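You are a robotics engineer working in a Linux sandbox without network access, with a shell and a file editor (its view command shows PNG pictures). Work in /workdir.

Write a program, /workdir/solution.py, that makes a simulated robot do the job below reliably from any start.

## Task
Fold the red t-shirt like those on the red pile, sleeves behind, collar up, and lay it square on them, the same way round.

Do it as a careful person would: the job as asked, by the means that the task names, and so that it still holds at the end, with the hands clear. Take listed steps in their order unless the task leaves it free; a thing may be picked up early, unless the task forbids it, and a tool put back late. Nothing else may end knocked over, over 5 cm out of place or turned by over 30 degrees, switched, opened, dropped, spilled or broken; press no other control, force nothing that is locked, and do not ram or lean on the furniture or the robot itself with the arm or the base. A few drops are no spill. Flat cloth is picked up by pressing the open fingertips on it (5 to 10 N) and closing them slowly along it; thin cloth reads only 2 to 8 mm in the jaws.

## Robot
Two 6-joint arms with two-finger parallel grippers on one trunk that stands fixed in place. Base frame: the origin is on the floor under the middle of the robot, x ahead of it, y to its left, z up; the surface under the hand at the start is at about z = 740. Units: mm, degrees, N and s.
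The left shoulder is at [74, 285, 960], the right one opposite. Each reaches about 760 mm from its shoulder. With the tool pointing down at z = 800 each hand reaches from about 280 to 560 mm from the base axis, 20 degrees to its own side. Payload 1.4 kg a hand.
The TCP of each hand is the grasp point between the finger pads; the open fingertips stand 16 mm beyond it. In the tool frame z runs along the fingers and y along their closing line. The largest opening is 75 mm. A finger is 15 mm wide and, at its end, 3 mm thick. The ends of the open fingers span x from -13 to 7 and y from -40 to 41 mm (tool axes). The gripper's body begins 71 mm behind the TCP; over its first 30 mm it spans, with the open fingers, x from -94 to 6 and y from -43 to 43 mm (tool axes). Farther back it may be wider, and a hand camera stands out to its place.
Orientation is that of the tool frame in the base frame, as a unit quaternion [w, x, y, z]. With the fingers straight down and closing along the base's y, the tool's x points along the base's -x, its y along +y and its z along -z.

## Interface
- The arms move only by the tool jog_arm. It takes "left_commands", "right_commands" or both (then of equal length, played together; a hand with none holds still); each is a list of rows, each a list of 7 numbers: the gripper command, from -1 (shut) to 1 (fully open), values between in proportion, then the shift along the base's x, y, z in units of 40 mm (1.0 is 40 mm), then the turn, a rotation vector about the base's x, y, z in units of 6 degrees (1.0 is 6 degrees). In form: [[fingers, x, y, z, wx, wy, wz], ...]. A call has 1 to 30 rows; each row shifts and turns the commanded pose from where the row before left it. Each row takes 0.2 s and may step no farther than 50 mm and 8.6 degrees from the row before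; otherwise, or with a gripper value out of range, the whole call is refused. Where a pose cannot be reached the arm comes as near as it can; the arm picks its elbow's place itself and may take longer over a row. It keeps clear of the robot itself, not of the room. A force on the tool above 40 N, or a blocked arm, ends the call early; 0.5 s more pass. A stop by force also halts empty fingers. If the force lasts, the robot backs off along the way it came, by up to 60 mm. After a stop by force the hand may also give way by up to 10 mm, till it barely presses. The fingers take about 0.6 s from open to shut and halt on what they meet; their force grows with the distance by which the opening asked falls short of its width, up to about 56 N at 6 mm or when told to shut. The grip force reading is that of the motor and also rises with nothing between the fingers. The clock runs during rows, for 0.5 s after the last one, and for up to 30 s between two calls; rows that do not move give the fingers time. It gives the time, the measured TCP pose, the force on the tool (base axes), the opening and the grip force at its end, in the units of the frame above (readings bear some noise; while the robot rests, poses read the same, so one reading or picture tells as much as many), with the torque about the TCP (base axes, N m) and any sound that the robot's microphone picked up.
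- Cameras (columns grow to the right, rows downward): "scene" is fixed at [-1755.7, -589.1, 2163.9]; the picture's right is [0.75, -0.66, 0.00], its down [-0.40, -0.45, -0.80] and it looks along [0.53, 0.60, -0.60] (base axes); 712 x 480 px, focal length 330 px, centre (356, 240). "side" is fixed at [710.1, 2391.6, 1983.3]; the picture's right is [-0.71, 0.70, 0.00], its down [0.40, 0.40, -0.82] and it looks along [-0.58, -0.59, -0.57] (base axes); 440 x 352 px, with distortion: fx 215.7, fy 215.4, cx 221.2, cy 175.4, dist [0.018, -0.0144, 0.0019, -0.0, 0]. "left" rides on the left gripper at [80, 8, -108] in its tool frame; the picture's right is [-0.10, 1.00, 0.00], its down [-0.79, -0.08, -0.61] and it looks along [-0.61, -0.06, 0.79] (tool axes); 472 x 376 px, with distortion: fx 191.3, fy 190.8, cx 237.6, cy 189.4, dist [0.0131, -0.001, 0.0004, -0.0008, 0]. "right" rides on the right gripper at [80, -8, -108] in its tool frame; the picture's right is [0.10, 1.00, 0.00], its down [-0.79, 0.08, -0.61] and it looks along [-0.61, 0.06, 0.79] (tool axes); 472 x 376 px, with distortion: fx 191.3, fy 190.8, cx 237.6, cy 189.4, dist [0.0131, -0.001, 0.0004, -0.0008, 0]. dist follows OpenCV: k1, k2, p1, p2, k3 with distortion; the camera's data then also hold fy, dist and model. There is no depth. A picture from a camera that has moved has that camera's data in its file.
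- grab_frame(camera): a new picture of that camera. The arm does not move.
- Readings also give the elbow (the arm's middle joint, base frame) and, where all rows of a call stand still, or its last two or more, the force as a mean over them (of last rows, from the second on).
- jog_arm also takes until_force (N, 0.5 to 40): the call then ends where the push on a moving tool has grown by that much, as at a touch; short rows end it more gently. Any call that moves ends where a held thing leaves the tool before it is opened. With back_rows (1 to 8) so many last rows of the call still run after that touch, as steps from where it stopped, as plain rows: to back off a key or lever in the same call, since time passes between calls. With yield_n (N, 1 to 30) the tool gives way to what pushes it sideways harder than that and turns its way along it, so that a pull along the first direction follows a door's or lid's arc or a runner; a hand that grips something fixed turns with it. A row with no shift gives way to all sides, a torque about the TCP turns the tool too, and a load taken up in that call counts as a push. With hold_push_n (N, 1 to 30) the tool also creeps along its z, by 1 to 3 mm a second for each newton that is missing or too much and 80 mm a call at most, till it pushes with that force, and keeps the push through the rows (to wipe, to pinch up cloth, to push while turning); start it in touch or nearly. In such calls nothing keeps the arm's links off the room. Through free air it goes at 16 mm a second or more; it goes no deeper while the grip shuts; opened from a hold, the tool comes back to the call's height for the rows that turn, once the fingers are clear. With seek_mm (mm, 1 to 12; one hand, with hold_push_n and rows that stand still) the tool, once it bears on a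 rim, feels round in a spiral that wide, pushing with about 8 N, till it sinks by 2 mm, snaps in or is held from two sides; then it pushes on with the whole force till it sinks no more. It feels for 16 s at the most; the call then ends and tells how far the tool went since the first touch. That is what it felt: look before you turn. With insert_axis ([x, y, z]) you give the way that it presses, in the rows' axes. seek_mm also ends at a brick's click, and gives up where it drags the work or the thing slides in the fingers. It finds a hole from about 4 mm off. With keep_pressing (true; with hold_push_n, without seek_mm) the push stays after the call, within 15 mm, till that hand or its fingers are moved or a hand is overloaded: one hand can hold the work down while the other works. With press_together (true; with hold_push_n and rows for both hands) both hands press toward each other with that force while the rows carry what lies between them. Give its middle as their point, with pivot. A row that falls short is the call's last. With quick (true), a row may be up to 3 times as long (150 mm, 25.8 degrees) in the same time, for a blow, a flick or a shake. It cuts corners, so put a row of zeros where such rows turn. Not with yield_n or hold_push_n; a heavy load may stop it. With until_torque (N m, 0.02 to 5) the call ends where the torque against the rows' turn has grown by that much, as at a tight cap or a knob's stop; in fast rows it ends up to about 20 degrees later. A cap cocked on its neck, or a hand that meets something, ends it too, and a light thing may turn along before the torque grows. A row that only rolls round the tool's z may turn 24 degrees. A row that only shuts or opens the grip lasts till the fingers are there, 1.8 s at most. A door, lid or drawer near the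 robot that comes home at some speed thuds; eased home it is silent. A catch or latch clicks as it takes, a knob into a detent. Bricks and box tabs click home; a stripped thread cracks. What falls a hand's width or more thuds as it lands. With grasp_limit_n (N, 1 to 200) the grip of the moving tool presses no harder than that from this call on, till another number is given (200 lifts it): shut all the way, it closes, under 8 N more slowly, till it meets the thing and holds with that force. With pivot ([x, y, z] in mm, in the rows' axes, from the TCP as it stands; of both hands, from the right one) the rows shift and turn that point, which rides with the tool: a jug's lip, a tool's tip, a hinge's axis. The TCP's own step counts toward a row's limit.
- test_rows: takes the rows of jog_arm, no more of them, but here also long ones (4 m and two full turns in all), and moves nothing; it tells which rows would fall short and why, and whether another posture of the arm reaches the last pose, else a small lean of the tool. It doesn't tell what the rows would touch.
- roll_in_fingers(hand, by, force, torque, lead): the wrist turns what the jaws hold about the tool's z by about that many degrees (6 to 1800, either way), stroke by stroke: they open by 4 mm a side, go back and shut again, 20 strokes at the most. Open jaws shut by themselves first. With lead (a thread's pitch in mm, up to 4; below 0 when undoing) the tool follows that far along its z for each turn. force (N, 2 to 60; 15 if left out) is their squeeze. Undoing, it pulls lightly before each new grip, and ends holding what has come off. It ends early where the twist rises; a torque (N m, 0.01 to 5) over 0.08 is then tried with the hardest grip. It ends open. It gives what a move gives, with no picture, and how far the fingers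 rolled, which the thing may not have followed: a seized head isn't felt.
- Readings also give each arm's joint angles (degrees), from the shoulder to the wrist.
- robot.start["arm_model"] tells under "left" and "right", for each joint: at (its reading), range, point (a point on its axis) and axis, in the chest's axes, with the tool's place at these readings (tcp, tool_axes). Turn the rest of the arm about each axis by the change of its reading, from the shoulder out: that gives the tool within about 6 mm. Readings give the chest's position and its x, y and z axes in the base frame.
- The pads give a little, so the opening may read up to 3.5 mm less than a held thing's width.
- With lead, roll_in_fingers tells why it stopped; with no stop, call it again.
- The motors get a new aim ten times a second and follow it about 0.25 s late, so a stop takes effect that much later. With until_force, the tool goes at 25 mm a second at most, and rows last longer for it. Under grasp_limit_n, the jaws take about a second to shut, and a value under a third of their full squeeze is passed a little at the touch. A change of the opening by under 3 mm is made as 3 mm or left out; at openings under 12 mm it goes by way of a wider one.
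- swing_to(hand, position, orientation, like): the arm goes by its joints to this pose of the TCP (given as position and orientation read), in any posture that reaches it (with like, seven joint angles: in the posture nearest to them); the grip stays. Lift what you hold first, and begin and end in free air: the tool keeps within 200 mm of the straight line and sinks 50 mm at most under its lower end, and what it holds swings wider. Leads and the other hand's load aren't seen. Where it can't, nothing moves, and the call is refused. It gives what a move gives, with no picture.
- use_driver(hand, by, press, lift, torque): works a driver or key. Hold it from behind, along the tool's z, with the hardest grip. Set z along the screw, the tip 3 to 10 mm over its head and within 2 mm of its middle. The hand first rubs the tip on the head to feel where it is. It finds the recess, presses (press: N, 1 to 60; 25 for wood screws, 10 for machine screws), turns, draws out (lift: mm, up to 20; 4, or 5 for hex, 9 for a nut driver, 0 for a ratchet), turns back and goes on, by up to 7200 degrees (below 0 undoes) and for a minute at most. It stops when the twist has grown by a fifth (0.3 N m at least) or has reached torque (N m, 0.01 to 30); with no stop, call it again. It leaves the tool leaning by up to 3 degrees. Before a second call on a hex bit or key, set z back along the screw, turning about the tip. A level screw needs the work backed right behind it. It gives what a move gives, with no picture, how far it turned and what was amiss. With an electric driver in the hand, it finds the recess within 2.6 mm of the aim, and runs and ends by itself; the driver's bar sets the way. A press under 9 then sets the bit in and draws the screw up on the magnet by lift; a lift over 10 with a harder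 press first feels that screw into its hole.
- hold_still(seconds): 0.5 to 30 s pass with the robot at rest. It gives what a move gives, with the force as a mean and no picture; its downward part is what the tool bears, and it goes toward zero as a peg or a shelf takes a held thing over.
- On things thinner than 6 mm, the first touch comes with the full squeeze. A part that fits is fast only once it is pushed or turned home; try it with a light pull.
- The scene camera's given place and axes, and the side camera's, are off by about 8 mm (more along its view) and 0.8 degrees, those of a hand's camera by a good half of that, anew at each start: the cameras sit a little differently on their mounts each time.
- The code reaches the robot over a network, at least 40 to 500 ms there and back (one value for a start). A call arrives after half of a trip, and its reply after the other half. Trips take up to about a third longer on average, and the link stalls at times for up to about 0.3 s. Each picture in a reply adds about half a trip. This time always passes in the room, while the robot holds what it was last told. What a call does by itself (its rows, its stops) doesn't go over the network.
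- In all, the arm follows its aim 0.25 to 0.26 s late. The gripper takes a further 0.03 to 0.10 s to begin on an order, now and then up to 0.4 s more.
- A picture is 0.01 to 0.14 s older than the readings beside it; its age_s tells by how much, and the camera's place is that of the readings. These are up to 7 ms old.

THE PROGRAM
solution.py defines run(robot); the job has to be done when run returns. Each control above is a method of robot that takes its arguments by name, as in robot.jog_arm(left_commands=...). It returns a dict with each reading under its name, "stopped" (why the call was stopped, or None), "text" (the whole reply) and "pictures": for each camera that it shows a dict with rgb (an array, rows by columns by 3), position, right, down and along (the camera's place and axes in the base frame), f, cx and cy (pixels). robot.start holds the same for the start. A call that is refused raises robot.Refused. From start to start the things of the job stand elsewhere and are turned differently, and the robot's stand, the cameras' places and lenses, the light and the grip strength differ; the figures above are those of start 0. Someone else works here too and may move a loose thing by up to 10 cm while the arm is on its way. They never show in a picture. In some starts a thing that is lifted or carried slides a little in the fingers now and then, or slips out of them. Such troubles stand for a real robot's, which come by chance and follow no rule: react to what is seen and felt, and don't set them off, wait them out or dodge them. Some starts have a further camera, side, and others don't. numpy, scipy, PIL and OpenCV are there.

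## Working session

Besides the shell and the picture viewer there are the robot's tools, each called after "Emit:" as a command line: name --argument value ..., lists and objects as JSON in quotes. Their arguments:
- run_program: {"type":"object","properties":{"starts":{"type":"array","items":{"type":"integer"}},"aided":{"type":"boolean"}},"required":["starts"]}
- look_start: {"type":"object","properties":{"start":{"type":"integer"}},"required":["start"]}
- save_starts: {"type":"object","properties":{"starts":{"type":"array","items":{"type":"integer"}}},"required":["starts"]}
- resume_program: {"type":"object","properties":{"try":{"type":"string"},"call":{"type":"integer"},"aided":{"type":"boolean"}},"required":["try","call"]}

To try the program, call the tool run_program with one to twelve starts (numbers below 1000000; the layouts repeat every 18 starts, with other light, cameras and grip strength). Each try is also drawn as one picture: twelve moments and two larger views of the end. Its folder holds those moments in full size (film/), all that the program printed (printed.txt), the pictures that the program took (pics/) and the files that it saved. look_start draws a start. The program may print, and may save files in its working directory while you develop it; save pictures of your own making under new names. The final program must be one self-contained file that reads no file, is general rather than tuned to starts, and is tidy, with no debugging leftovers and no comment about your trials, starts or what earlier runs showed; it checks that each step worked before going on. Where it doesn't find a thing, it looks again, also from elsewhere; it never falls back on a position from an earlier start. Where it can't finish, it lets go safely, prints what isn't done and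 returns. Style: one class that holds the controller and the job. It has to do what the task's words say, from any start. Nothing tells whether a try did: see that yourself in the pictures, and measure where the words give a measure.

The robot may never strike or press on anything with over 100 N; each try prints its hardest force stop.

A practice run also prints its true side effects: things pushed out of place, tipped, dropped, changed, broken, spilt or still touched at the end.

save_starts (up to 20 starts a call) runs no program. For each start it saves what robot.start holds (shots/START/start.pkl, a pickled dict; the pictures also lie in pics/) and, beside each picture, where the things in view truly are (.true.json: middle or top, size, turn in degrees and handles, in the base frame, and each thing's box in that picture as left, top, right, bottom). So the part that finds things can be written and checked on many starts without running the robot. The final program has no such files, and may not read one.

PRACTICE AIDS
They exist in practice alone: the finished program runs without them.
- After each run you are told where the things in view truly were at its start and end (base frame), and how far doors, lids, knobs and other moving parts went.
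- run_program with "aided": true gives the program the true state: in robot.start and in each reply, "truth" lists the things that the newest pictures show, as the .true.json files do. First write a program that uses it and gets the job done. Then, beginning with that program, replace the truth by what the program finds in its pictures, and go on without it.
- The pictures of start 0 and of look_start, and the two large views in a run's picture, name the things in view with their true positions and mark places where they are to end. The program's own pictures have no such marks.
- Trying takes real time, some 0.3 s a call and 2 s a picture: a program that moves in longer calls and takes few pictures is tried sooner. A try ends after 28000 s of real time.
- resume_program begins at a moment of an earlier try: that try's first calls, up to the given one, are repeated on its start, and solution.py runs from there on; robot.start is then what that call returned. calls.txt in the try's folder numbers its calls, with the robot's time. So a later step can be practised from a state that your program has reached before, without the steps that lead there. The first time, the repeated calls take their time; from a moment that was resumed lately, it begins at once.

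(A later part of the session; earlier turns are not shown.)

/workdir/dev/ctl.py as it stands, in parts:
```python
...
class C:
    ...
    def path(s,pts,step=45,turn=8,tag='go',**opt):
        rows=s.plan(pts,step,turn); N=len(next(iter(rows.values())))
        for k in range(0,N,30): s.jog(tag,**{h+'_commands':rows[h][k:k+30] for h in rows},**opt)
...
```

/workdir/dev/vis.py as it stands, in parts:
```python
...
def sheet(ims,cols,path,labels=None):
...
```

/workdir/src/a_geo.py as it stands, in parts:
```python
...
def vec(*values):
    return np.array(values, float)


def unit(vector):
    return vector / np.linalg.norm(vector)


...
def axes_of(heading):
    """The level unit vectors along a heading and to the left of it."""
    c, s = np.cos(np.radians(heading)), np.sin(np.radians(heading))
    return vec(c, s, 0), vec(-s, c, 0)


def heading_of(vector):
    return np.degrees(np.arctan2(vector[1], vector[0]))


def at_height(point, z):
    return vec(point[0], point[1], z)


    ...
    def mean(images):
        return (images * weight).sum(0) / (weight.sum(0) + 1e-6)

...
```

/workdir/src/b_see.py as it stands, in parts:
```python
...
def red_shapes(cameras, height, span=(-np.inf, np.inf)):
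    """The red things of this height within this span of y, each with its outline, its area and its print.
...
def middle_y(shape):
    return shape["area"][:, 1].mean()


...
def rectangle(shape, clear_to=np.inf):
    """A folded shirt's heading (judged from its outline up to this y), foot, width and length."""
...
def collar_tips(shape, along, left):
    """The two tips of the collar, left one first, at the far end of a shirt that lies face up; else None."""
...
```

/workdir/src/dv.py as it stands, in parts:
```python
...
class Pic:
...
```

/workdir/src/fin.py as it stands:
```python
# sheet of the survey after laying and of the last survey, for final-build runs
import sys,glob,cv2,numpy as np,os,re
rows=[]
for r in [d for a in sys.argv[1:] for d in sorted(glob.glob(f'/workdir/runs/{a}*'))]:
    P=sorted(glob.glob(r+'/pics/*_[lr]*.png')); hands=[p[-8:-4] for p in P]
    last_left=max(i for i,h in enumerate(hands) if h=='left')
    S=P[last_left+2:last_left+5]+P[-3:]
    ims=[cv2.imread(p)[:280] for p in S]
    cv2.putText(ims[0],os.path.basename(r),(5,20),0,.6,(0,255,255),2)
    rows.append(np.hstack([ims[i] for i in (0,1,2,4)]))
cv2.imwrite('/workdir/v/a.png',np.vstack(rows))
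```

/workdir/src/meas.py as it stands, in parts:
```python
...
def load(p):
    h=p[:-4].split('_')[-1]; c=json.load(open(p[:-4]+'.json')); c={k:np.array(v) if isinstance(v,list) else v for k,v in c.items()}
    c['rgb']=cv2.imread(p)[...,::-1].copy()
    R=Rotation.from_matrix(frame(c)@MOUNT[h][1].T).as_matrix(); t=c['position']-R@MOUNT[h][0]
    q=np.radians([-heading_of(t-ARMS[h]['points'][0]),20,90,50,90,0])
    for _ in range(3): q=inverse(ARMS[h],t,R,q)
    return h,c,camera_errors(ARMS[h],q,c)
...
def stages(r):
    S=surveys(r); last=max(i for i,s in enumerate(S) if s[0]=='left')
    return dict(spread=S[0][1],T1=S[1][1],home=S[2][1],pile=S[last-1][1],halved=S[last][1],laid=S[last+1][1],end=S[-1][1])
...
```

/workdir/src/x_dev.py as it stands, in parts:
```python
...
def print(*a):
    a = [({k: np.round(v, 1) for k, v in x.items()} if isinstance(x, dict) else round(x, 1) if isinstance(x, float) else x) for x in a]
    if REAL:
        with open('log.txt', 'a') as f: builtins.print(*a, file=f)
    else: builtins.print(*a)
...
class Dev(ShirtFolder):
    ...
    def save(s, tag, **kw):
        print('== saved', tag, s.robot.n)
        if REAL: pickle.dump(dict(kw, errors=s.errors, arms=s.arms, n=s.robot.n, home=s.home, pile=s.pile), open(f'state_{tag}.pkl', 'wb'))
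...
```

View /workdir/v/a.png

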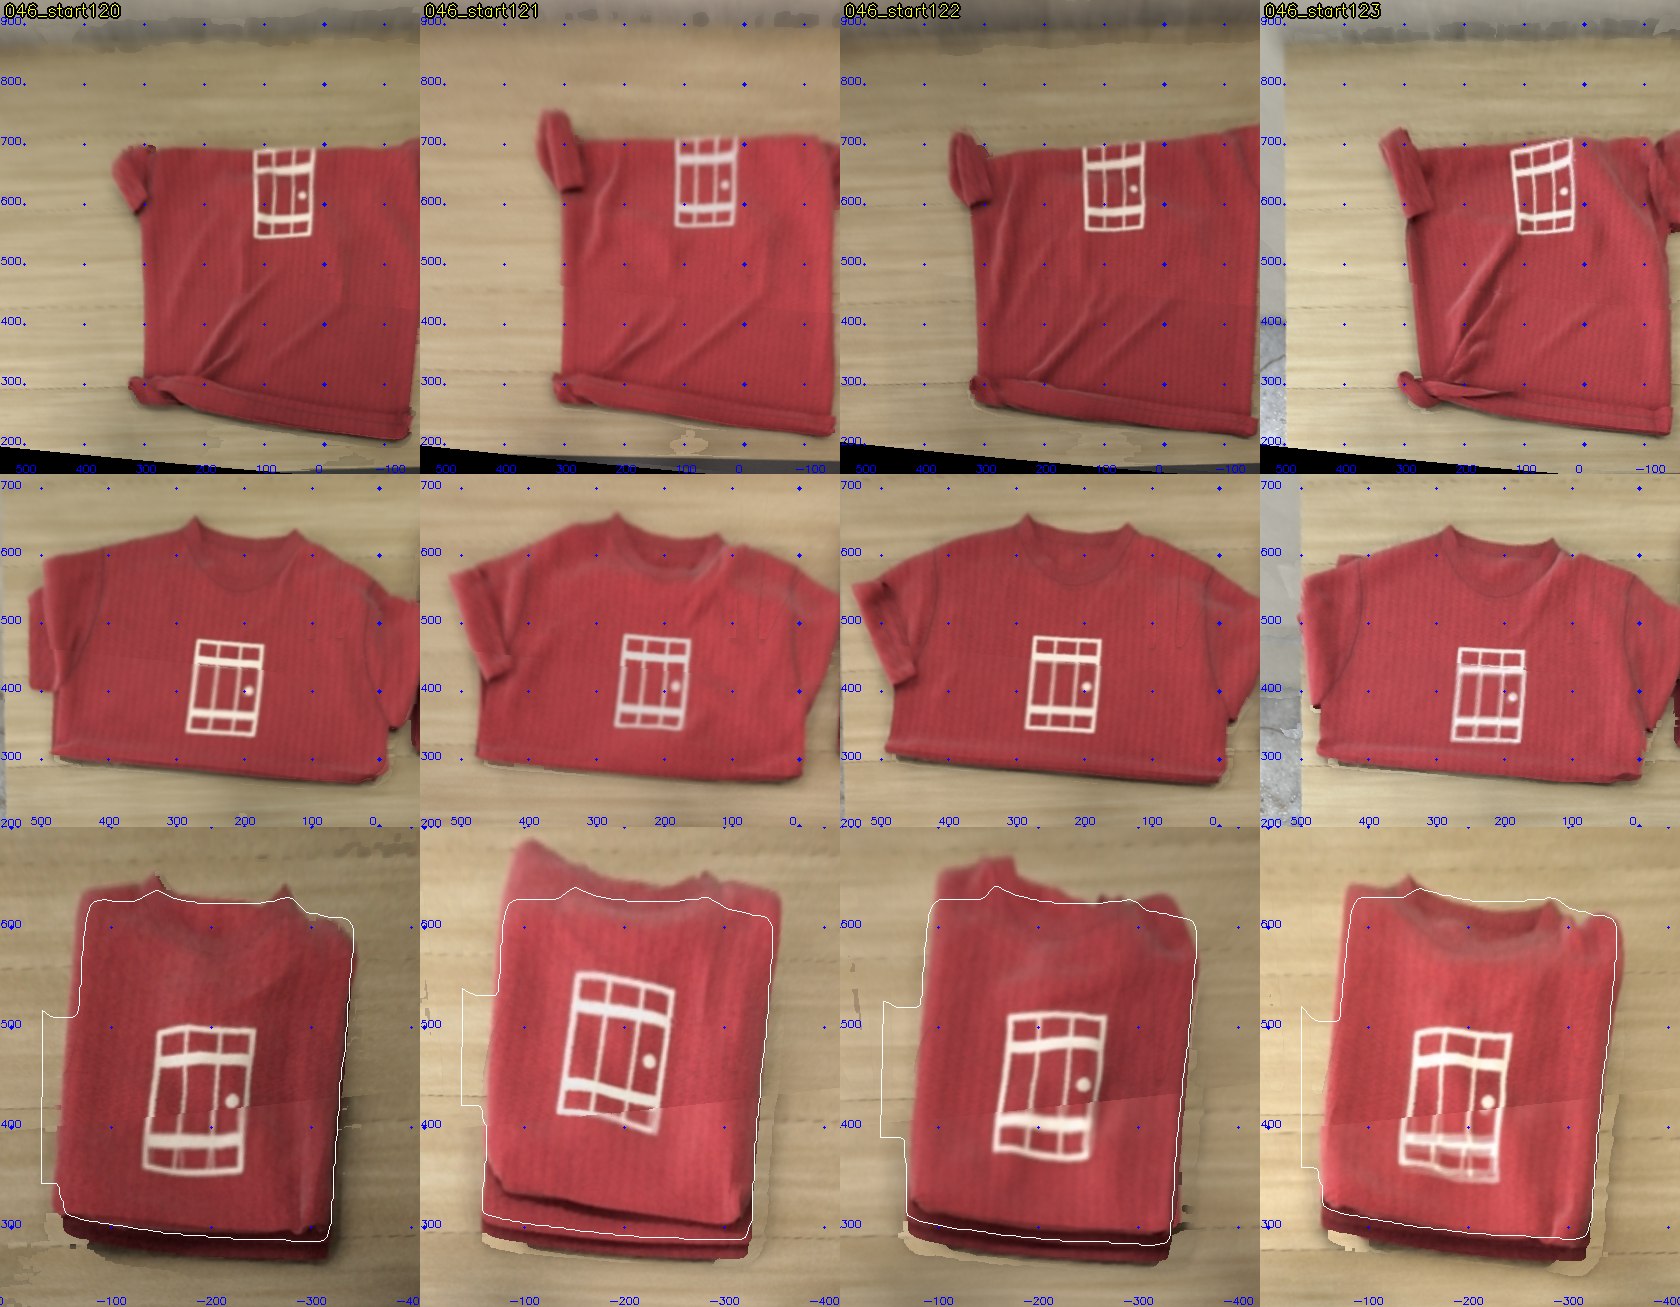

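```bash
cd /workdir/src; python3 fin.py 046; cp ../v/a.png ../v/b.png; cat ../runs/046_start121/calls.txt | awk '{printf "%s %s %s; ", $1,$2,substr($4,1,1)}'; echo; ls ../runs/046_start121/pics | grep png | tr '\n' ' '; ls ../runs/046_start121/film
```

```text
1 1.7 j; 2 1.8 g; 3 1.9 g; 4 3.3 j; 5 3.4 g; 6 3.6 g; 7 5.6 j; 8 5.7 g; 9 5.8 g; 10 9.4 j; 11 9.5 g; 12 9.6 g; 13 15.1 j; 14 15.2 g; 15 15.4 g; 16 18.8 j; 17 18.9 g; 18 19.1 g; 19 38.2 j; 20 38.3 g; 21 38.5 g; 22 40.1 j; 23 48.8 j; 24 54.3 j; 25 55.1 j; 26 56.0 j; 27 56.9 j; 28 57.7 j; 29 58.6 j; 30 59.5 j; 31 60.4 j; 32 64.8 j; 33 72.8 j; 34 73.8 j; 35 76.3 j; 36 78.2 j; 37 81.6 j; 38 81.7 g; 39 83.2 j; 40 83.3 g; 41 84.8 j; 42 84.9 g; 43 89.4 j; 44 89.5 g; 45 89.7 g; 46 91.9 j; 47 100.5 j; 48 104.1 j; 49 105.4 j; 50 106.2 j; 51 107.1 j; 52 108.0 j; 53 108.9 j; 54 118.7 j; 55 120.5 j; 56 123.1 j; 57 126.3 j; 58 129.7 j; 59 129.8 g; 60 131.7 j; 61 131.8 g; 62 133.5 j; 63 133.6 g; 64 135.8 j; 65 137.9 j; 66 138.0 g; 67 139.7 j; 68 139.8 g; 69 141.5 j; 70 141.6 g; 71 146.9 j; 72 148.0 j; 73 149.1 j; 74 150.3 j; 75 151.3 j; 76 152.6 j; 77 154.2 j; 78 155.1 j; 79 158.4 j; 80 158.5 g; 81 160.5 j; 82 160.6 g; 83 162.2 j; 84 162.3 g; 85 167.5 j; 86 168.5 j; 87 169.5 j; 88 170.6 j; 89 171.8 j; 90 173.1 j; 91 174.8 j; 92 175.6 j; 93 178.9 j; 94 179.0 g; 95 180.9 j; 96 180.9 g; 97 182.7 j; 98 182.8 g; 99 184.9 j; 100 185.8 j; 101 185.9 g; 102 187.8 j; 103 187.8 g; 104 189.5 j; 105 189.6 g; 106 192.1 j; 107 195.2 j; 108 195.3 g; 109 195.5 g; 110 197.0 j; 111 203.9 j; 112 205.8 j; 113 207.9 j; 114 209.4 j; 115 222.6 j; 116 227.7 j; 117 228.6 j; 118 229.6 j; 119 230.4 j; 120 239.2 j; 121 242.8 j; 122 249.1 j; 123 251.8 j; 124 255.4 j; 125 258.1 j; 126 258.1 g; 127 260.1 j; 128 260.2 g; 129 261.9 j; 130 261.9 g; 131 267.6 j; 132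 268.7 j; 133 269.8 j; 134 271.0 j; 135 272.0 j; 136 273.3 j; 137 275.0 j; 138 275.8 j; 139 278.9 j; 140 279.0 g; 141 280.9 j; 142 281.0 g; 143 282.8 j; 144 282.9 g; 145 288.4 j; 146 289.5 j; 147 290.5 j; 148 291.6 j; 149 292.9 j; 150 294.2 j; 151 295.9 j; 152 296.7 j; 153 300.0 j; 154 300.1 g; 155 301.8 j; 156 301.9 g; 157 303.6 j; 158 303.7 g; 
000_left.png 000_right.png 000_scene.png 000_side.png 002_left.png 003_right.png 005_left.png 006_right.png 009_left.png 010_right.png 012_left.png 013_right.png 016_left.png 017_right.png 019_left.png 020_right.png 023_left.png 024_right.png 047_left.png 049_left.png 052_left.png 055_left.png 056_right.png 074_left.png 076_left.png 079_left.png 082_right.png 084_right.png 087_right.png 099_right.png 101_right.png 103_right.png 115_right.png 117_right.png 119_right.png 122_left.png 124_left.png 127_left.png 130_left.png 131_right.png 152_right.png 154_right.png 156_right.png 167_right.png 169_right.png 172_right.png 183_right.png 185_right.png 187_right.png 00_0s.png
01_38s.png
02_54s.png
03_73s.png
04_89s.png
05_119s.png
06_133s.png
07_158s.png
08_190s.png
09_239s.png
10_268s.png
11_304s.png
```

View /workdir/v/b.png

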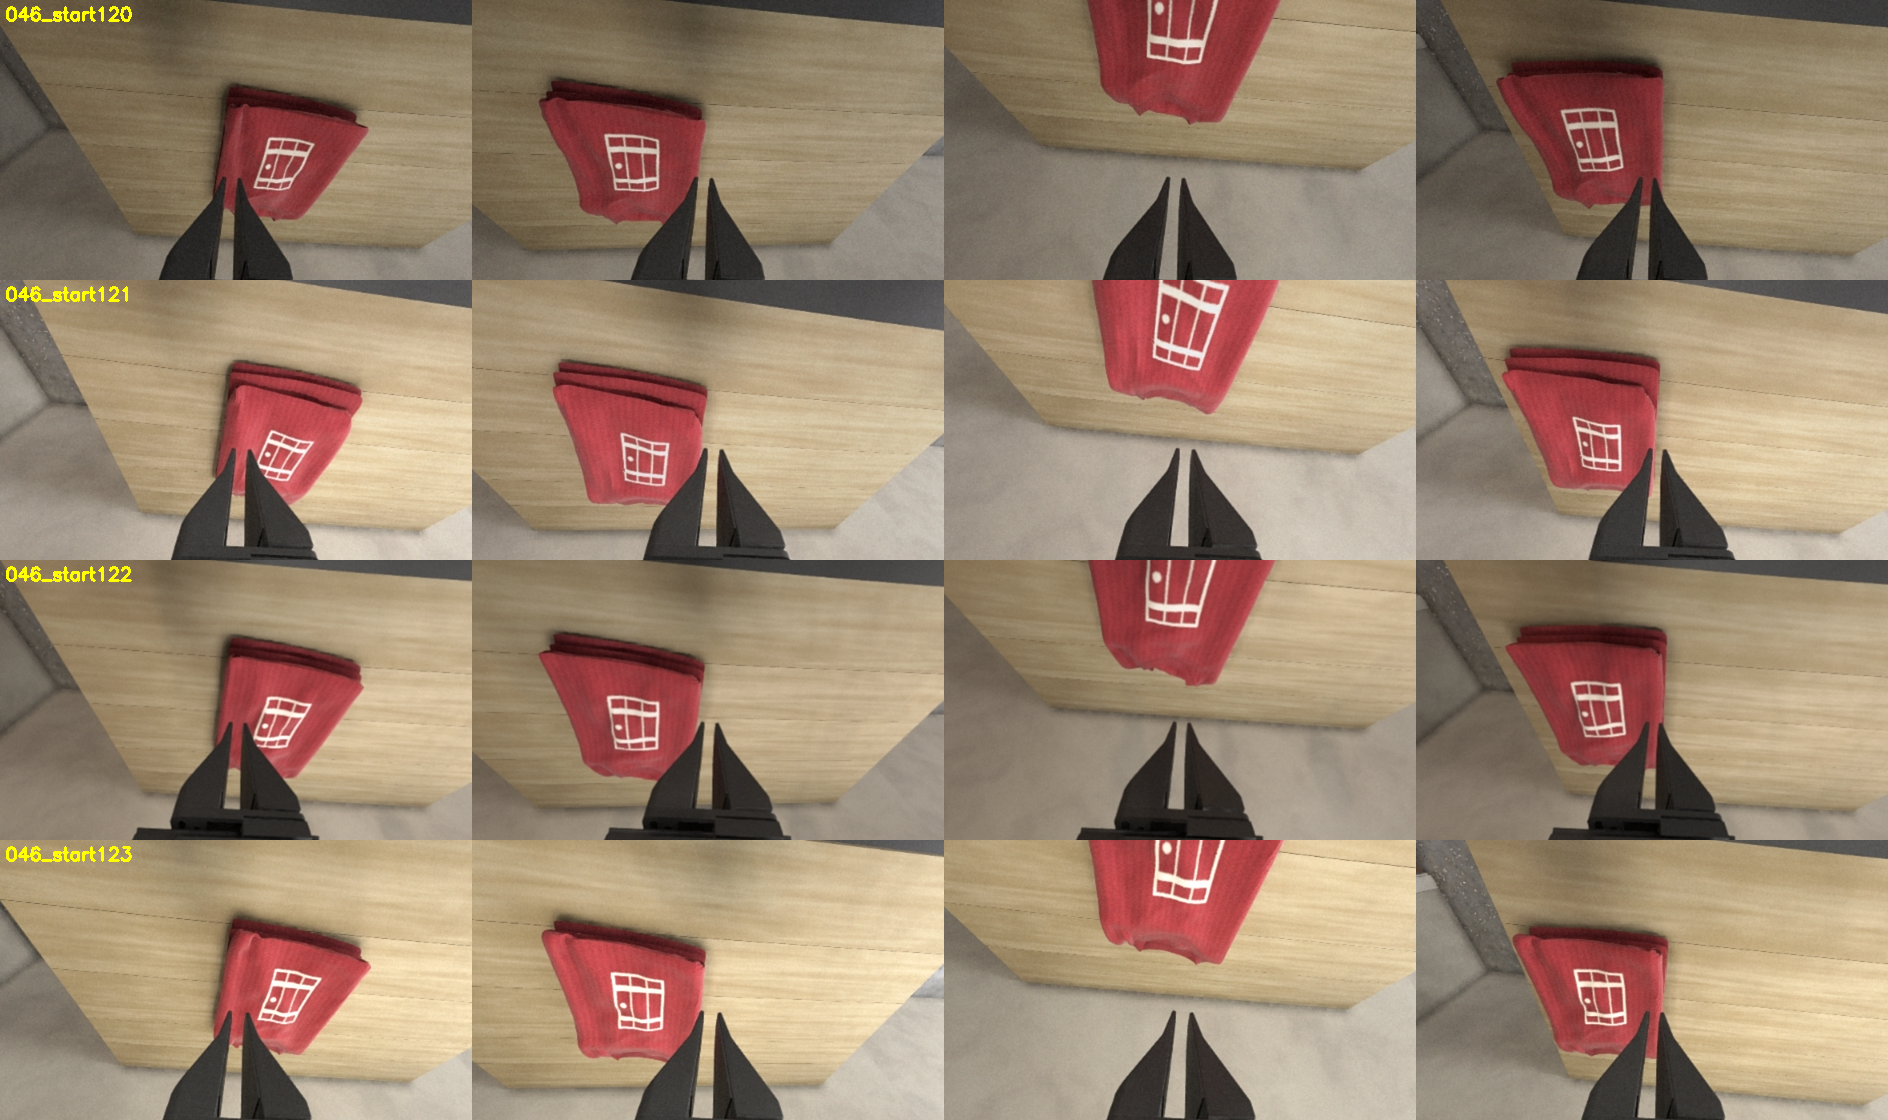

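View /workdir/runs/046_start121/film.png

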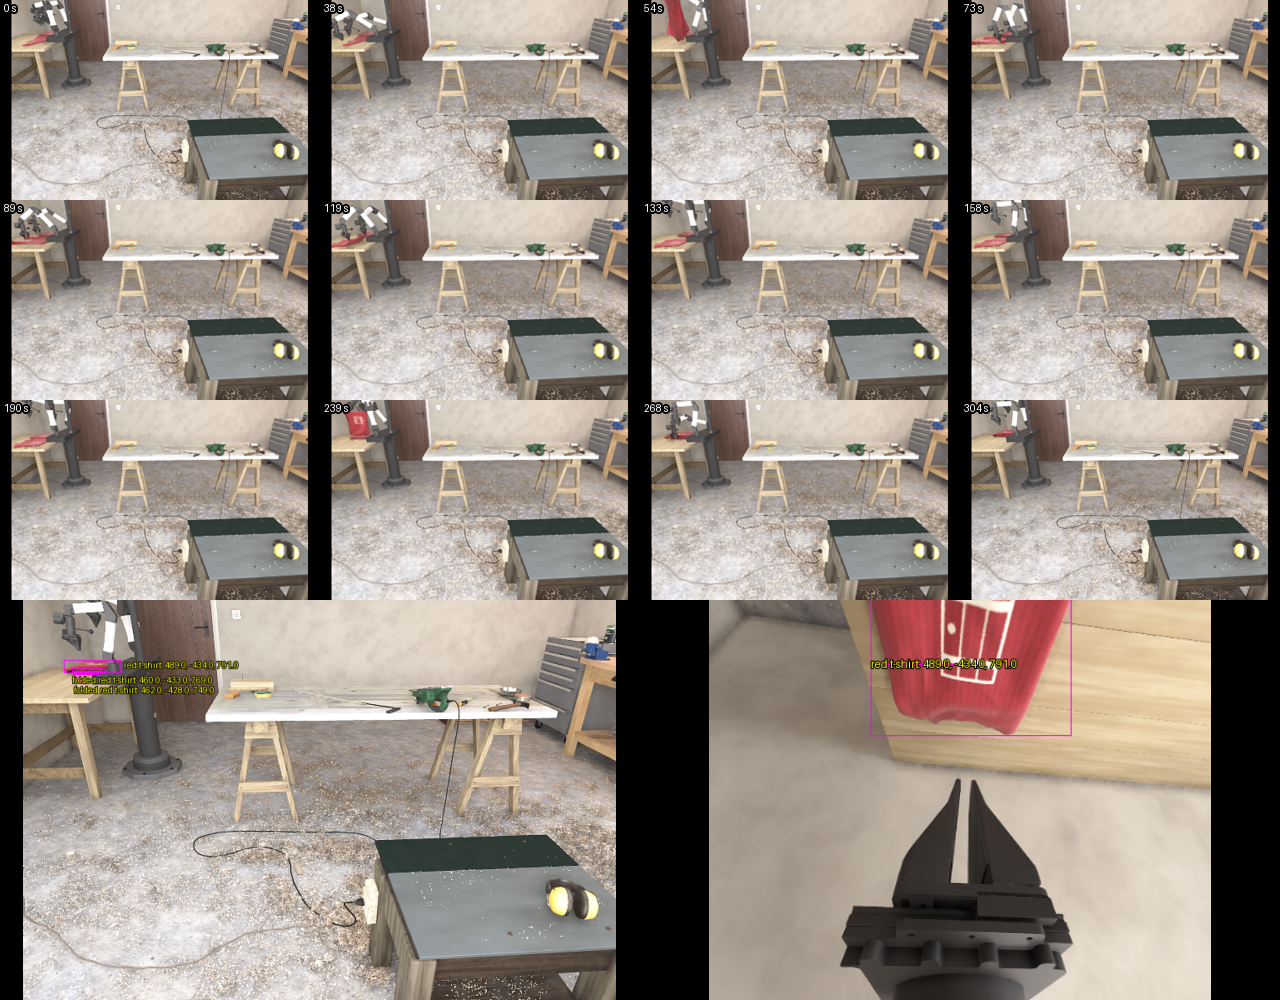

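```bash
cd /workdir/src; cat > t17.py <<'E'
from dv import *
import re
N=lambda s:np.array([float(x) for x in re.findall(r'-?\d+\.?\d*',s)])
for d in sorted(glob.glob('/workdir/runs/03[3-9]*')+glob.glob('/workdir/runs/04[0-5]*')):
    if not os.path.exists(d+'/log.txt'): continue
    L=open(d+'/log.txt').read().split('\n')
    try:
        p=max(i for i,l in enumerate(L) if 'saved pushed' in l)
        h=min(i for i,l in enumerate(L) if l.startswith('== hang') and i>p)
    except ValueError: continue
    m=re.findall(r'[lr]\[(.*?)\] e\[(.*?)\] w([\d.]+)',L[h-1]); A,B=N(m[0][0]),N(m[1][0]); T=N(L[h+1]).reshape(-1,3)
    u=unit(at_height(B-A,0)); n=vec(-u[1],u[0],0); f=lambda q,o=A:np.array([(q-o)@u,(q-o)@n,(q-o)[2]])
    rel=[l for l in L[h:] if l.strip().startswith('REL')]
    if not rel: continue
    R=N(rel[0])
    print(d[14:].ljust(13),'span %.0f'%f(B)[0],'w',m[0][2],m[1][2],'neck',f(T[0],B).astype(int),'hemL',f(T[1],B).astype(int),'hemR',f(T[2],B).astype(int),'slvL',f(T[4],B).astype(int),'| near',R[0],R[6],'far',R[2],R[4],'neck',R[8],R[9])
E
python3 t17.py
```

```text
033_start37   span 264 w 1.5 6.7 neck [ 57 -22 -97] hemL [ -36  -72 -381] hemR [11 -2 21] slvL [ -58   24 -453] | near -163.0 -197.0 far 167.0 159.0 neck 167.0 18.0
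033_start40   span 273 w 2.0 6.4 neck [  63  -14 -120] hemL [  22  -55 -351] hemR [ 15  -1 -72] slvL [ -52   61 -469] | near -157.0 -156.0 far 168.0 193.0 neck 184.0 8.0
033_start52   span 256 w 3.6 4.9 neck [  72  -28 -113] hemL [  -4  -15 -321] hemR [  -8  -25 -115] slvL [ -97   -4 -446] | near -168.0 -206.0 far 168.0 126.0 neck 165.0 7.0
033_start53   span 263 w 1.7 6.5 neck [  65   -4 -116] hemL [ -22  -47 -376] hemR [26 14 -3] slvL [ -69   42 -465] | near -165.0 -191.0 far 149.0 163.0 neck 156.0 25.0
034_start44   span 263 w 6.8 5.0 neck [  68  -27 -102] hemL [  33  -13 -351] hemR [  3   3 -67] slvL [ -26   46 -461] | near -187.0 -173.0 far 157.0 163.0 neck 145.0 -13.0
034_start48   span 246 w 5.8 7.0 neck [ 71 -22 -90] hemL [  29   18 -386] hemR [ 41 -10 -37] slvL [  -4   50 -453] | near -171.0 -177.0 far 143.0 164.0 neck 140.0 -8.0
034_start49   span 256 w 3.9 6.0 neck [  59    3 -107] hemL [ -14  -11 -400] hemR [ 20   5 -44] slvL [ -48   65 -459] | near -167.0 -174.0 far 152.0 178.0 neck 121.0 13.0
034_start50   span 260 w 5.1 7.0 neck [  72  -33 -112] hemL [  17  -26 -379] hemR [ 11  -8 -75] slvL [ -32    6 -474] | near -181.0 -187.0 far 154.0 168.0 neck 152.0 -4.0
035_start51   span 252 w 3.9 5.1 neck [ 73   1 -83] hemL [  75    2 -328] hemR [ 32  15 -69] slvL [ -27   24 -449] | near -173.0 -171.0 far 140.0 146.0 neck 153.0 -2.0
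035_start54   span 262 w 4.5 7.0 neck [ 59 -20 -99] hemL [  24  -16 -346] hemR [ -8   0 -92] slvL [ -48   34 -457] | near -183.0 -174.0 far 158.0 159.0 neck 139.0 2.0
035_start63   span 268 w 3.1 6.5 neck [ 65 -10 -93] hemL [  22  -20 -353] hemR [  4  24 -48] slvL [ -34   52 -451] | near -174.0 -161.0 far 166.0 171.0 neck 152.0 -9.0
035_start65   span 256 w 3.4 7.4 neck [ 68 -42 -91] hemL [  19  -48 -363] hemR [ 22 -12 -56] slvL [ -34   19 -447] | near -179.0 -174.0 far 149.0 162.0 neck 147.0 -4.0
036_start55   span 236 w 4.6 6.8 neck [ 58 -24 -87] hemL [  -1   11 -396] hemR [ 17 -11  -2] slvL [ -14   51 -449] | near -160.0 -181.0 far 158.0 165.0 neck 138.0 4.0
036_start59   span 250 w 6.2 7.0 neck [ 57 -17 -99] hemL [   7   13 -388] hemR [ -6  17 -20] slvL [ -24   49 -465] | near -171.0 -188.0 far 148.0 158.0 neck 158.0 -6.0
036_start60   span 263 w 6.0 5.5 neck [  70  -13 -106] hemL [  19   -5 -373] hemR [ 24   3 -39] slvL [ -35   35 -465] | near -174.0 -175.0 far 156.0 161.0 neck 149.0 0.0
036_start71   span 253 w 3.5 6.2 neck [ 71  -3 -85] hemL [   1   -6 -385] hemR [ 29  -2 -26] slvL [ -22   37 -449] | near -164.0 -171.0 far 143.0 178.0 neck 160.0 -11.0
037_start56   span 266 w 3.1 7.1 neck [ 80  17 -86] hemL [  60  -12 -278] hemR [ -23   -8 -154] slvL [ -61  -19 -430] | near -180.0 -156.0 far 143.0 147.0 neck 156.0 -16.0
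037_start57   span 267 w 6.7 4.4 neck [ 60  -8 -84] hemL [ -11  -14 -375] hemR [ 15  17 -11] slvL [ -29   56 -446] | near -164.0 -162.0 far 163.0 196.0 neck 185.0 -10.0
037_start58   span 260 w 4.5 6.0 neck [ 72 -18 -94] hemL [  55  -22 -341] hemR [ 12  -2 -90] slvL [ -17   34 -455] | near -172.0 -176.0 far 151.0 162.0 neck 143.0 -3.0
037_start61   span 247 w 7.6 7.6 neck [ 66   5 -79] hemL [   6   12 -372] hemR [ 34   0 -59] slvL [ -24   30 -445] | near -173.0 -171.0 far 155.0 166.0 neck 161.0 -25.0
039_start108  span 258 w 7.1 6.8 neck [ 54 -18 -99] hemL [  38  -13 -345] hemR [ -9  -3 -92] slvL [ -50   31 -461] | near -180.0 -164.0 far 142.0 164.0 neck 149.0 -6.0
039_start113  span 245 w 4.6 6.5 neck [ 65 -11 -94] hemL [   5   16 -389] hemR [ 23  10 -47] slvL [ -27   38 -460] | near -170.0 -190.0 far 145.0 162.0 neck 162.0 0.0
039_start117  span 264 w 4.0 7.2 neck [ 72   2 -87] hemL [  18   -8 -357] hemR [-15  27 -63] slvL [ -26   55 -449] | near -166.0 -153.0 far 164.0 185.0 neck 172.0 -14.0
039_start95   span 245 w 4.2 6.9 neck [ 58 -18 -98] hemL [   4   21 -378] hemR [ 23   8 -56] slvL [ -34   47 -460] | near -172.0 -193.0 far 159.0 160.0 neck 124.0 9.0
040_start75   span 253 w 5.1 5.5 neck [ 65  -4 -88] hemL [  12   -6 -357] hemR [-18  19 -53] slvL [ -29   38 -454] | near -178.0 -173.0 far 156.0 177.0 neck 147.0 -8.0
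040_start76   span 272 w 4.0 5.7 neck [  61    1 -110] hemL [ -24  -68 -311] hemR [-12  17 -72] slvL [ -52   71 -457] | near -188.0 -192.0 far 122.0 174.0 neck 164.0 16.0
040_start77   span 259 w 3.6 6.7 neck [ 59   4 -98] hemL [  15  -35 -365] hemR [-22  13 -63] slvL [ -51   58 -448] | near -174.0 -170.0 far 145.0 161.0 neck 119.0 10.0
040_start81   span 265 w 6.8 6.8 neck [ 58   6 -94] hemL [  45    6 -336] hemR [  9   4 -89] slvL [ -42   36 -460] | near -179.0 -177.0 far 153.0 161.0 neck 156.0 -5.0
042_start49   span 257 w 3.4 6.5 neck [ 65  -4 -74] hemL [  27  -11 -342] hemR [ -7  21 -70] slvL [ -23   29 -440] | near -168.0 -168.0 far 179.0 173.0 neck 154.0 -6.0
042_start75   span 270 w 6.2 4.7 neck [  50  -23 -102] hemL [  26  -31 -362] hemR [ -8  17 -60] slvL [ -30   73 -455] | near -170.0 -172.0 far 151.0 197.0 neck 188.0 1.0
042_start77   span 253 w 6.7 7.2 neck [ 55 -12 -90] hemL [  13   14 -373] hemR [-23  23 -19] slvL [ -37   39 -455] | near -159.0 -159.0 far 159.0 176.0 neck 182.0 -17.0
042_start95   span 252 w 6.9 6.9 neck [ 64 -21 -95] hemL [  11   -3 -378] hemR [-12   4 -56] slvL [ -16   35 -462] | near -161.0 -155.0 far 166.0 193.0 neck 151.0 0.0
044_start76   span 266 w 3.1 4.3 neck [  60   -6 -106] hemL [ -30  -55 -323] hemR [ -3  12 -70] slvL [ -57   50 -460] | near -188.0 -173.0 far 132.0 152.0 neck 146.0 7.0
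045_start56   span 255 w 3.4 6.3 neck [  80    8 -110] hemL [  52   -7 -297] hemR [ -27   -2 -153] slvL [ -62   25 -457] | near -183.0 -177.0 far 138.0 149.0 neck 143.0 17.0
```

```bash
cd /workdir/src; cat > t18.py <<'E'
from dv import *
from meas import stages
ims=[];names=[]
for r in sys.argv[1:]:
    d=f'/workdir/runs/{r}'
    if os.path.exists(d+'/log.txt'):
        V=[x for x in (pickle.load(open(f,'rb')) for f in sorted(glob.glob(d+'/view*.pkl'))) if x[1]>780][0][0]
    else: V=stages(d)['laid']
    p=Pic(V[2:],795,(470,700),(-370,-40),0.55); im=p.im.astype('f4')
    g=im[...,0]; red=im[...,0]>im[...,1]*1.6; m=np.median(g[red]); im=np.clip((g-m)*(400/m)+140,0,255).astype('u1')
    ims.append(np.dstack([im]*3)); names.append(r)
sheet(ims,3,'/workdir/v/a.png',names)
E
python3 t18.py 034_start49 039_start95 040_start77 046_start122 035_start54 036_start55 046_start120 046_start123 036_start71
```

```text
(no output)
```

View /workdir/v/a.png

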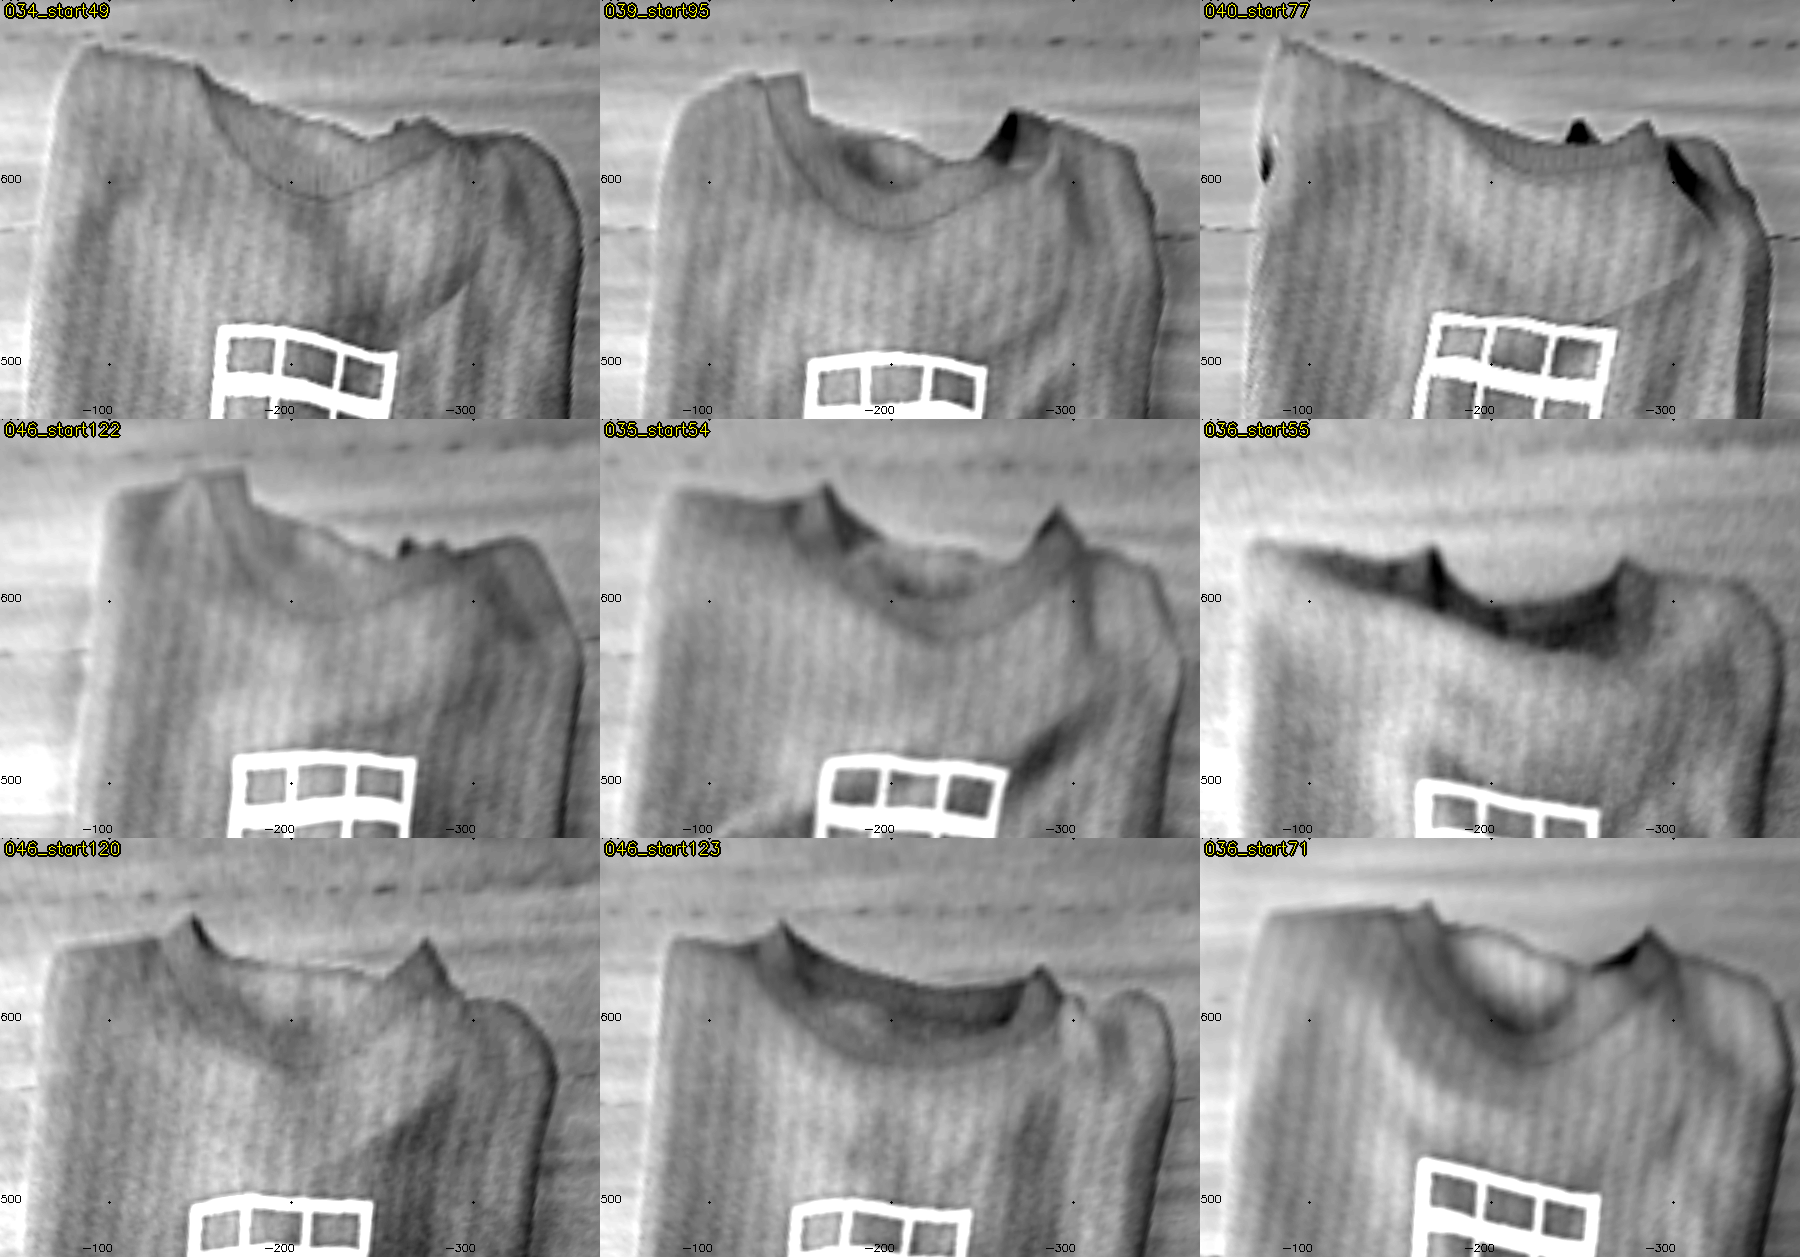

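```bash
cd /workdir/src; cat > t19.py <<'E'
from dv import *
import re
from meas import profile
N=lambda s:np.array([float(x) for x in re.findall(r'-?\d+\.?\d*',s)])
rows=[];names=[]
for d in sorted(glob.glob('/workdir/runs/03[3-9]*')+glob.glob('/workdir/runs/04[045]*')):
    if not os.path.exists(d+'/log.txt'): continue
    L=open(d+'/log.txt').read().split('\n')
    try:
        p=max(i for i,l in enumerate(L) if 'saved pushed' in l)
        h=min(i for i,l in enumerate(L) if l.startswith('== hang') and i>p)
    except ValueError: continue
    m=re.findall(r'[lr]\[(.*?)\] e\[(.*?)\] w([\d.]+)',L[h-1]); A,B=N(m[0][0]),N(m[1][0]); T=N(L[h+1]).reshape(-1,3)
    u=unit(at_height(B-A,0)); span=(B-A)@u
    rel=[l for l in L[h:] if l.strip().startswith('REL')]
    if not rel: continue
    R=N(rel[0])
    st=pickle.load(open(d+'/state_pushed.pkl','rb')); pl=pickle.load(open(d+'/state_laid.pkl','rb'))['pile']; sh=st['shirt']
    V=[x for x in (pickle.load(open(f,'rb')) for f in sorted(glob.glob(d+'/view*.pkl'))) if x[1]>780][0]
    o=min(red_shapes(V[0],800),key=lambda s:abs(middle_y(s)+200)); al,le=axes_of(pl['heading'])
    pr=(o['print'].mean(0)-pl['foot'][:2])@al[:2]
    box=rectangle(sh); a,l=axes_of(box['heading']); t=collar_tips(sh,a,l)
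    pp=(sh['print'].mean(0)-box['foot'][:2])@a[:2]; ax=0 if t is None else heading_of(t.mean(0)-sh['print'].mean(0))-box['heading']
    # pinch moves
    pins=[i for i in range(p,h) if 'pinch at' in L[i]]
    tgtF=N(L[pins[0]])[:3]; tgtN=N(L[pins[1]])[:3]
    lastN=[l for l in L[pins[1]:h] if l.startswith('#') and ' r[' not in l][-1]; gotN=N(re.findall(r'l\[(.*?)\]',lastN)[0])
    foot_true=(vec(*[x for x in V[3][('f',True)]['centre']])-pl['foot'])@al
    rows.append([pr,R[[0,2,4,6]].mean(),R[0],R[6],R[2],R[4],R[8],span,pp,box['length'],ax,box['heading'],float(m[0][2]),float(m[1][2]),(gotN-tgtN)[0],(T[0]-B)@u,(T[4]-B)@u,foot_true]); names.append(d[14:])
X=np.array(rows); H='print mean NR NL FR FL neck span pp len ax head wN wF slide hneck hslv pilec'.split()
print(' '*12,*[f'{h:>6}' for h in H])
for n,r in zip(names,X): print(n.ljust(12),*[f'{x:6.0f}' for x in r])
print('mean'.ljust(12),*[f'{x:6.0f}' for x in X.mean(0)]); print('std'.ljust(12),*[f'{x:6.0f}' for x in X.std(0)])
C=np.corrcoef(X.T)
for i in range(7): print(H[i].ljust(12),*[f'{x:6.2f}' for x in C[i]])
np.save('/tmp/X.npy',X)
E
python3 t19.py
```

```text
              print   mean     NR     NL     FR     FL   neck   span     pp    len     ax   head     wN     wF  slide  hneck   hslv  pilec
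033_start37     140     -8   -163   -197    167    159    167    264    133    377     -6     -4      2      7      1     57    -58    172
033_start40     155     12   -157   -156    168    193    184    273    129    361      3     -6      2      6      4     64    -53    189
033_start52     132    -20   -168   -206    168    126    165    256    128    374     -0     -3      4      5      3     73    -97    178
033_start53     127    -11   -165   -191    149    163    156    263    128    364     -4     -5      2      6      2     66    -69    187
034_start44     142    -10   -187   -173    157    163    145    263    128    363      0     -5      7      5      5     68    -26    197
034_start48     142    -10   -171   -177    143    164    140    246    125    363     -5     -4      6      7      4     72     -4    190
034_start49     145     -3   -167   -174    152    178    121    256    124    370     -3     -3      4      6      3     59    -48    180
034_start50     140    -12   -181   -187    154    168    152    260    128    366     -0     -5      5      7      1     72    -32    179
035_start51     131    -14   -173   -171    140    146    153    252    115    350     -4     -4      4      5      2     74    -27    202
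035_start54     134    -10   -183   -174    158    159    139    262    126    364      2     -5      4      7      4     60    -48    181
035_start63     146      0   -174   -161    166    171    152    268    125    359      0     -4      3      6      3     65    -34    192
035_start65     132    -10   -179   -174    149    162    147    256    124    371      0     -4      3      7      2     68    -35    176
036_start55     141     -4   -160   -181    158    165    138    236    124    372     -7     -3      5      7     -1     59    -14    170
036_start59     144    -13   -171   -188    148    158    158    250    128    367     -4     -4      6      7      1     58    -25    183
036_start60     137     -8   -174   -175    156    161    149    263    126    358     -1     -5      6      6      3     71    -35    191
036_start71     141     -4   -164   -171    143    178    160    253    126    378     -4     -3      4      6      2     72    -22    182
037_start56     143    -12   -180   -156    143    147    156    266    120    360      0     -4      3      7      2     81    -61    191
037_start57     158      8   -164   -162    163    196    185    267    126    370     -4     -4      7      4      2     61    -29    182
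037_start58     136     -9   -172   -176    151    162    143    260    121    354      1     -2      4      6      2     72    -17    190
037_start61     136     -6   -173   -171    155    166    161    247    123    361     -4     -3      8      8      2     67    -24    187
039_start108    132    -10   -180   -164    142    164    149    258    118    354      1     -5      7      7      3     55    -50    181
039_start113    142    -13   -170   -190    145    162    162    245    127    370     -4     -4      5      6      3     65    -28    182
039_start117    151      8   -166   -153    164    185    172    264    130    360     -1     -4      4      7      4     73    -26    188
039_start95     138    -12   -172   -193    159    160    124    245    132    373     -4     -4      4      7      2     59    -35    184
040_start75     147     -4   -178   -173    156    177    147    253    126    367     -0     -3      5      6      6     65    -30    183
040_start76     132    -21   -188   -192    122    174    164    272    121    368      6     -5      4      6      3     61    -53    195
040_start77     157    -10   -174   -170    145    161    119    259    126    365     -1     -3      4      7      4     59    -51    183
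040_start81     129    -10   -179   -177    153    161    156    265    113    351      1     -4      7      7      3     58    -43    190
044_start76     126    -19   -188   -173    132    152    146    266    126    348      3     -5      3      4      4     60    -58    195
045_start56     125    -18   -183   -177    138    149    143    255    122    366     -0     -3      3      6      6     80    -63    190
mean            139     -8   -173   -176    151    164    152    258    125    364     -1     -4      4      6      3     66    -40    186
std               9      8      8     12     11     14     15      9      4      8      3      1      2      1      1      7     19      7
print          1.00   0.74   0.47   0.44   0.44   0.63   0.16   0.09   0.38   0.26  -0.18   0.03   0.04   0.05   0.02  -0.13   0.32  -0.19
mean           0.74   1.00   0.61   0.64   0.62   0.81   0.36   0.19   0.23   0.05  -0.14  -0.13   0.02   0.12  -0.02  -0.12   0.34  -0.16
NR             0.47   0.61   1.00  -0.00   0.55   0.35   0.31  -0.23   0.34   0.40  -0.61   0.12  -0.27   0.13  -0.42  -0.10   0.12  -0.44
NL             0.44   0.64  -0.00   1.00   0.06   0.49   0.13   0.32  -0.27  -0.48   0.23  -0.04   0.12   0.06   0.28   0.17   0.28   0.33
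FR             0.44   0.62   0.55   0.06   1.00   0.21   0.24   0.04   0.47   0.26  -0.24  -0.06  -0.02   0.09  -0.12  -0.10  -0.00  -0.40
FL             0.63   0.81   0.35   0.49   0.21   1.00   0.31   0.25   0.19   0.11   0.02  -0.29   0.11   0.05   0.05  -0.28   0.44  -0.08
neck           0.16   0.36   0.31   0.13   0.24   0.31   1.00   0.41   0.08   0.02   0.08  -0.43  -0.04  -0.15  -0.11   0.13  -0.10   0.07
```

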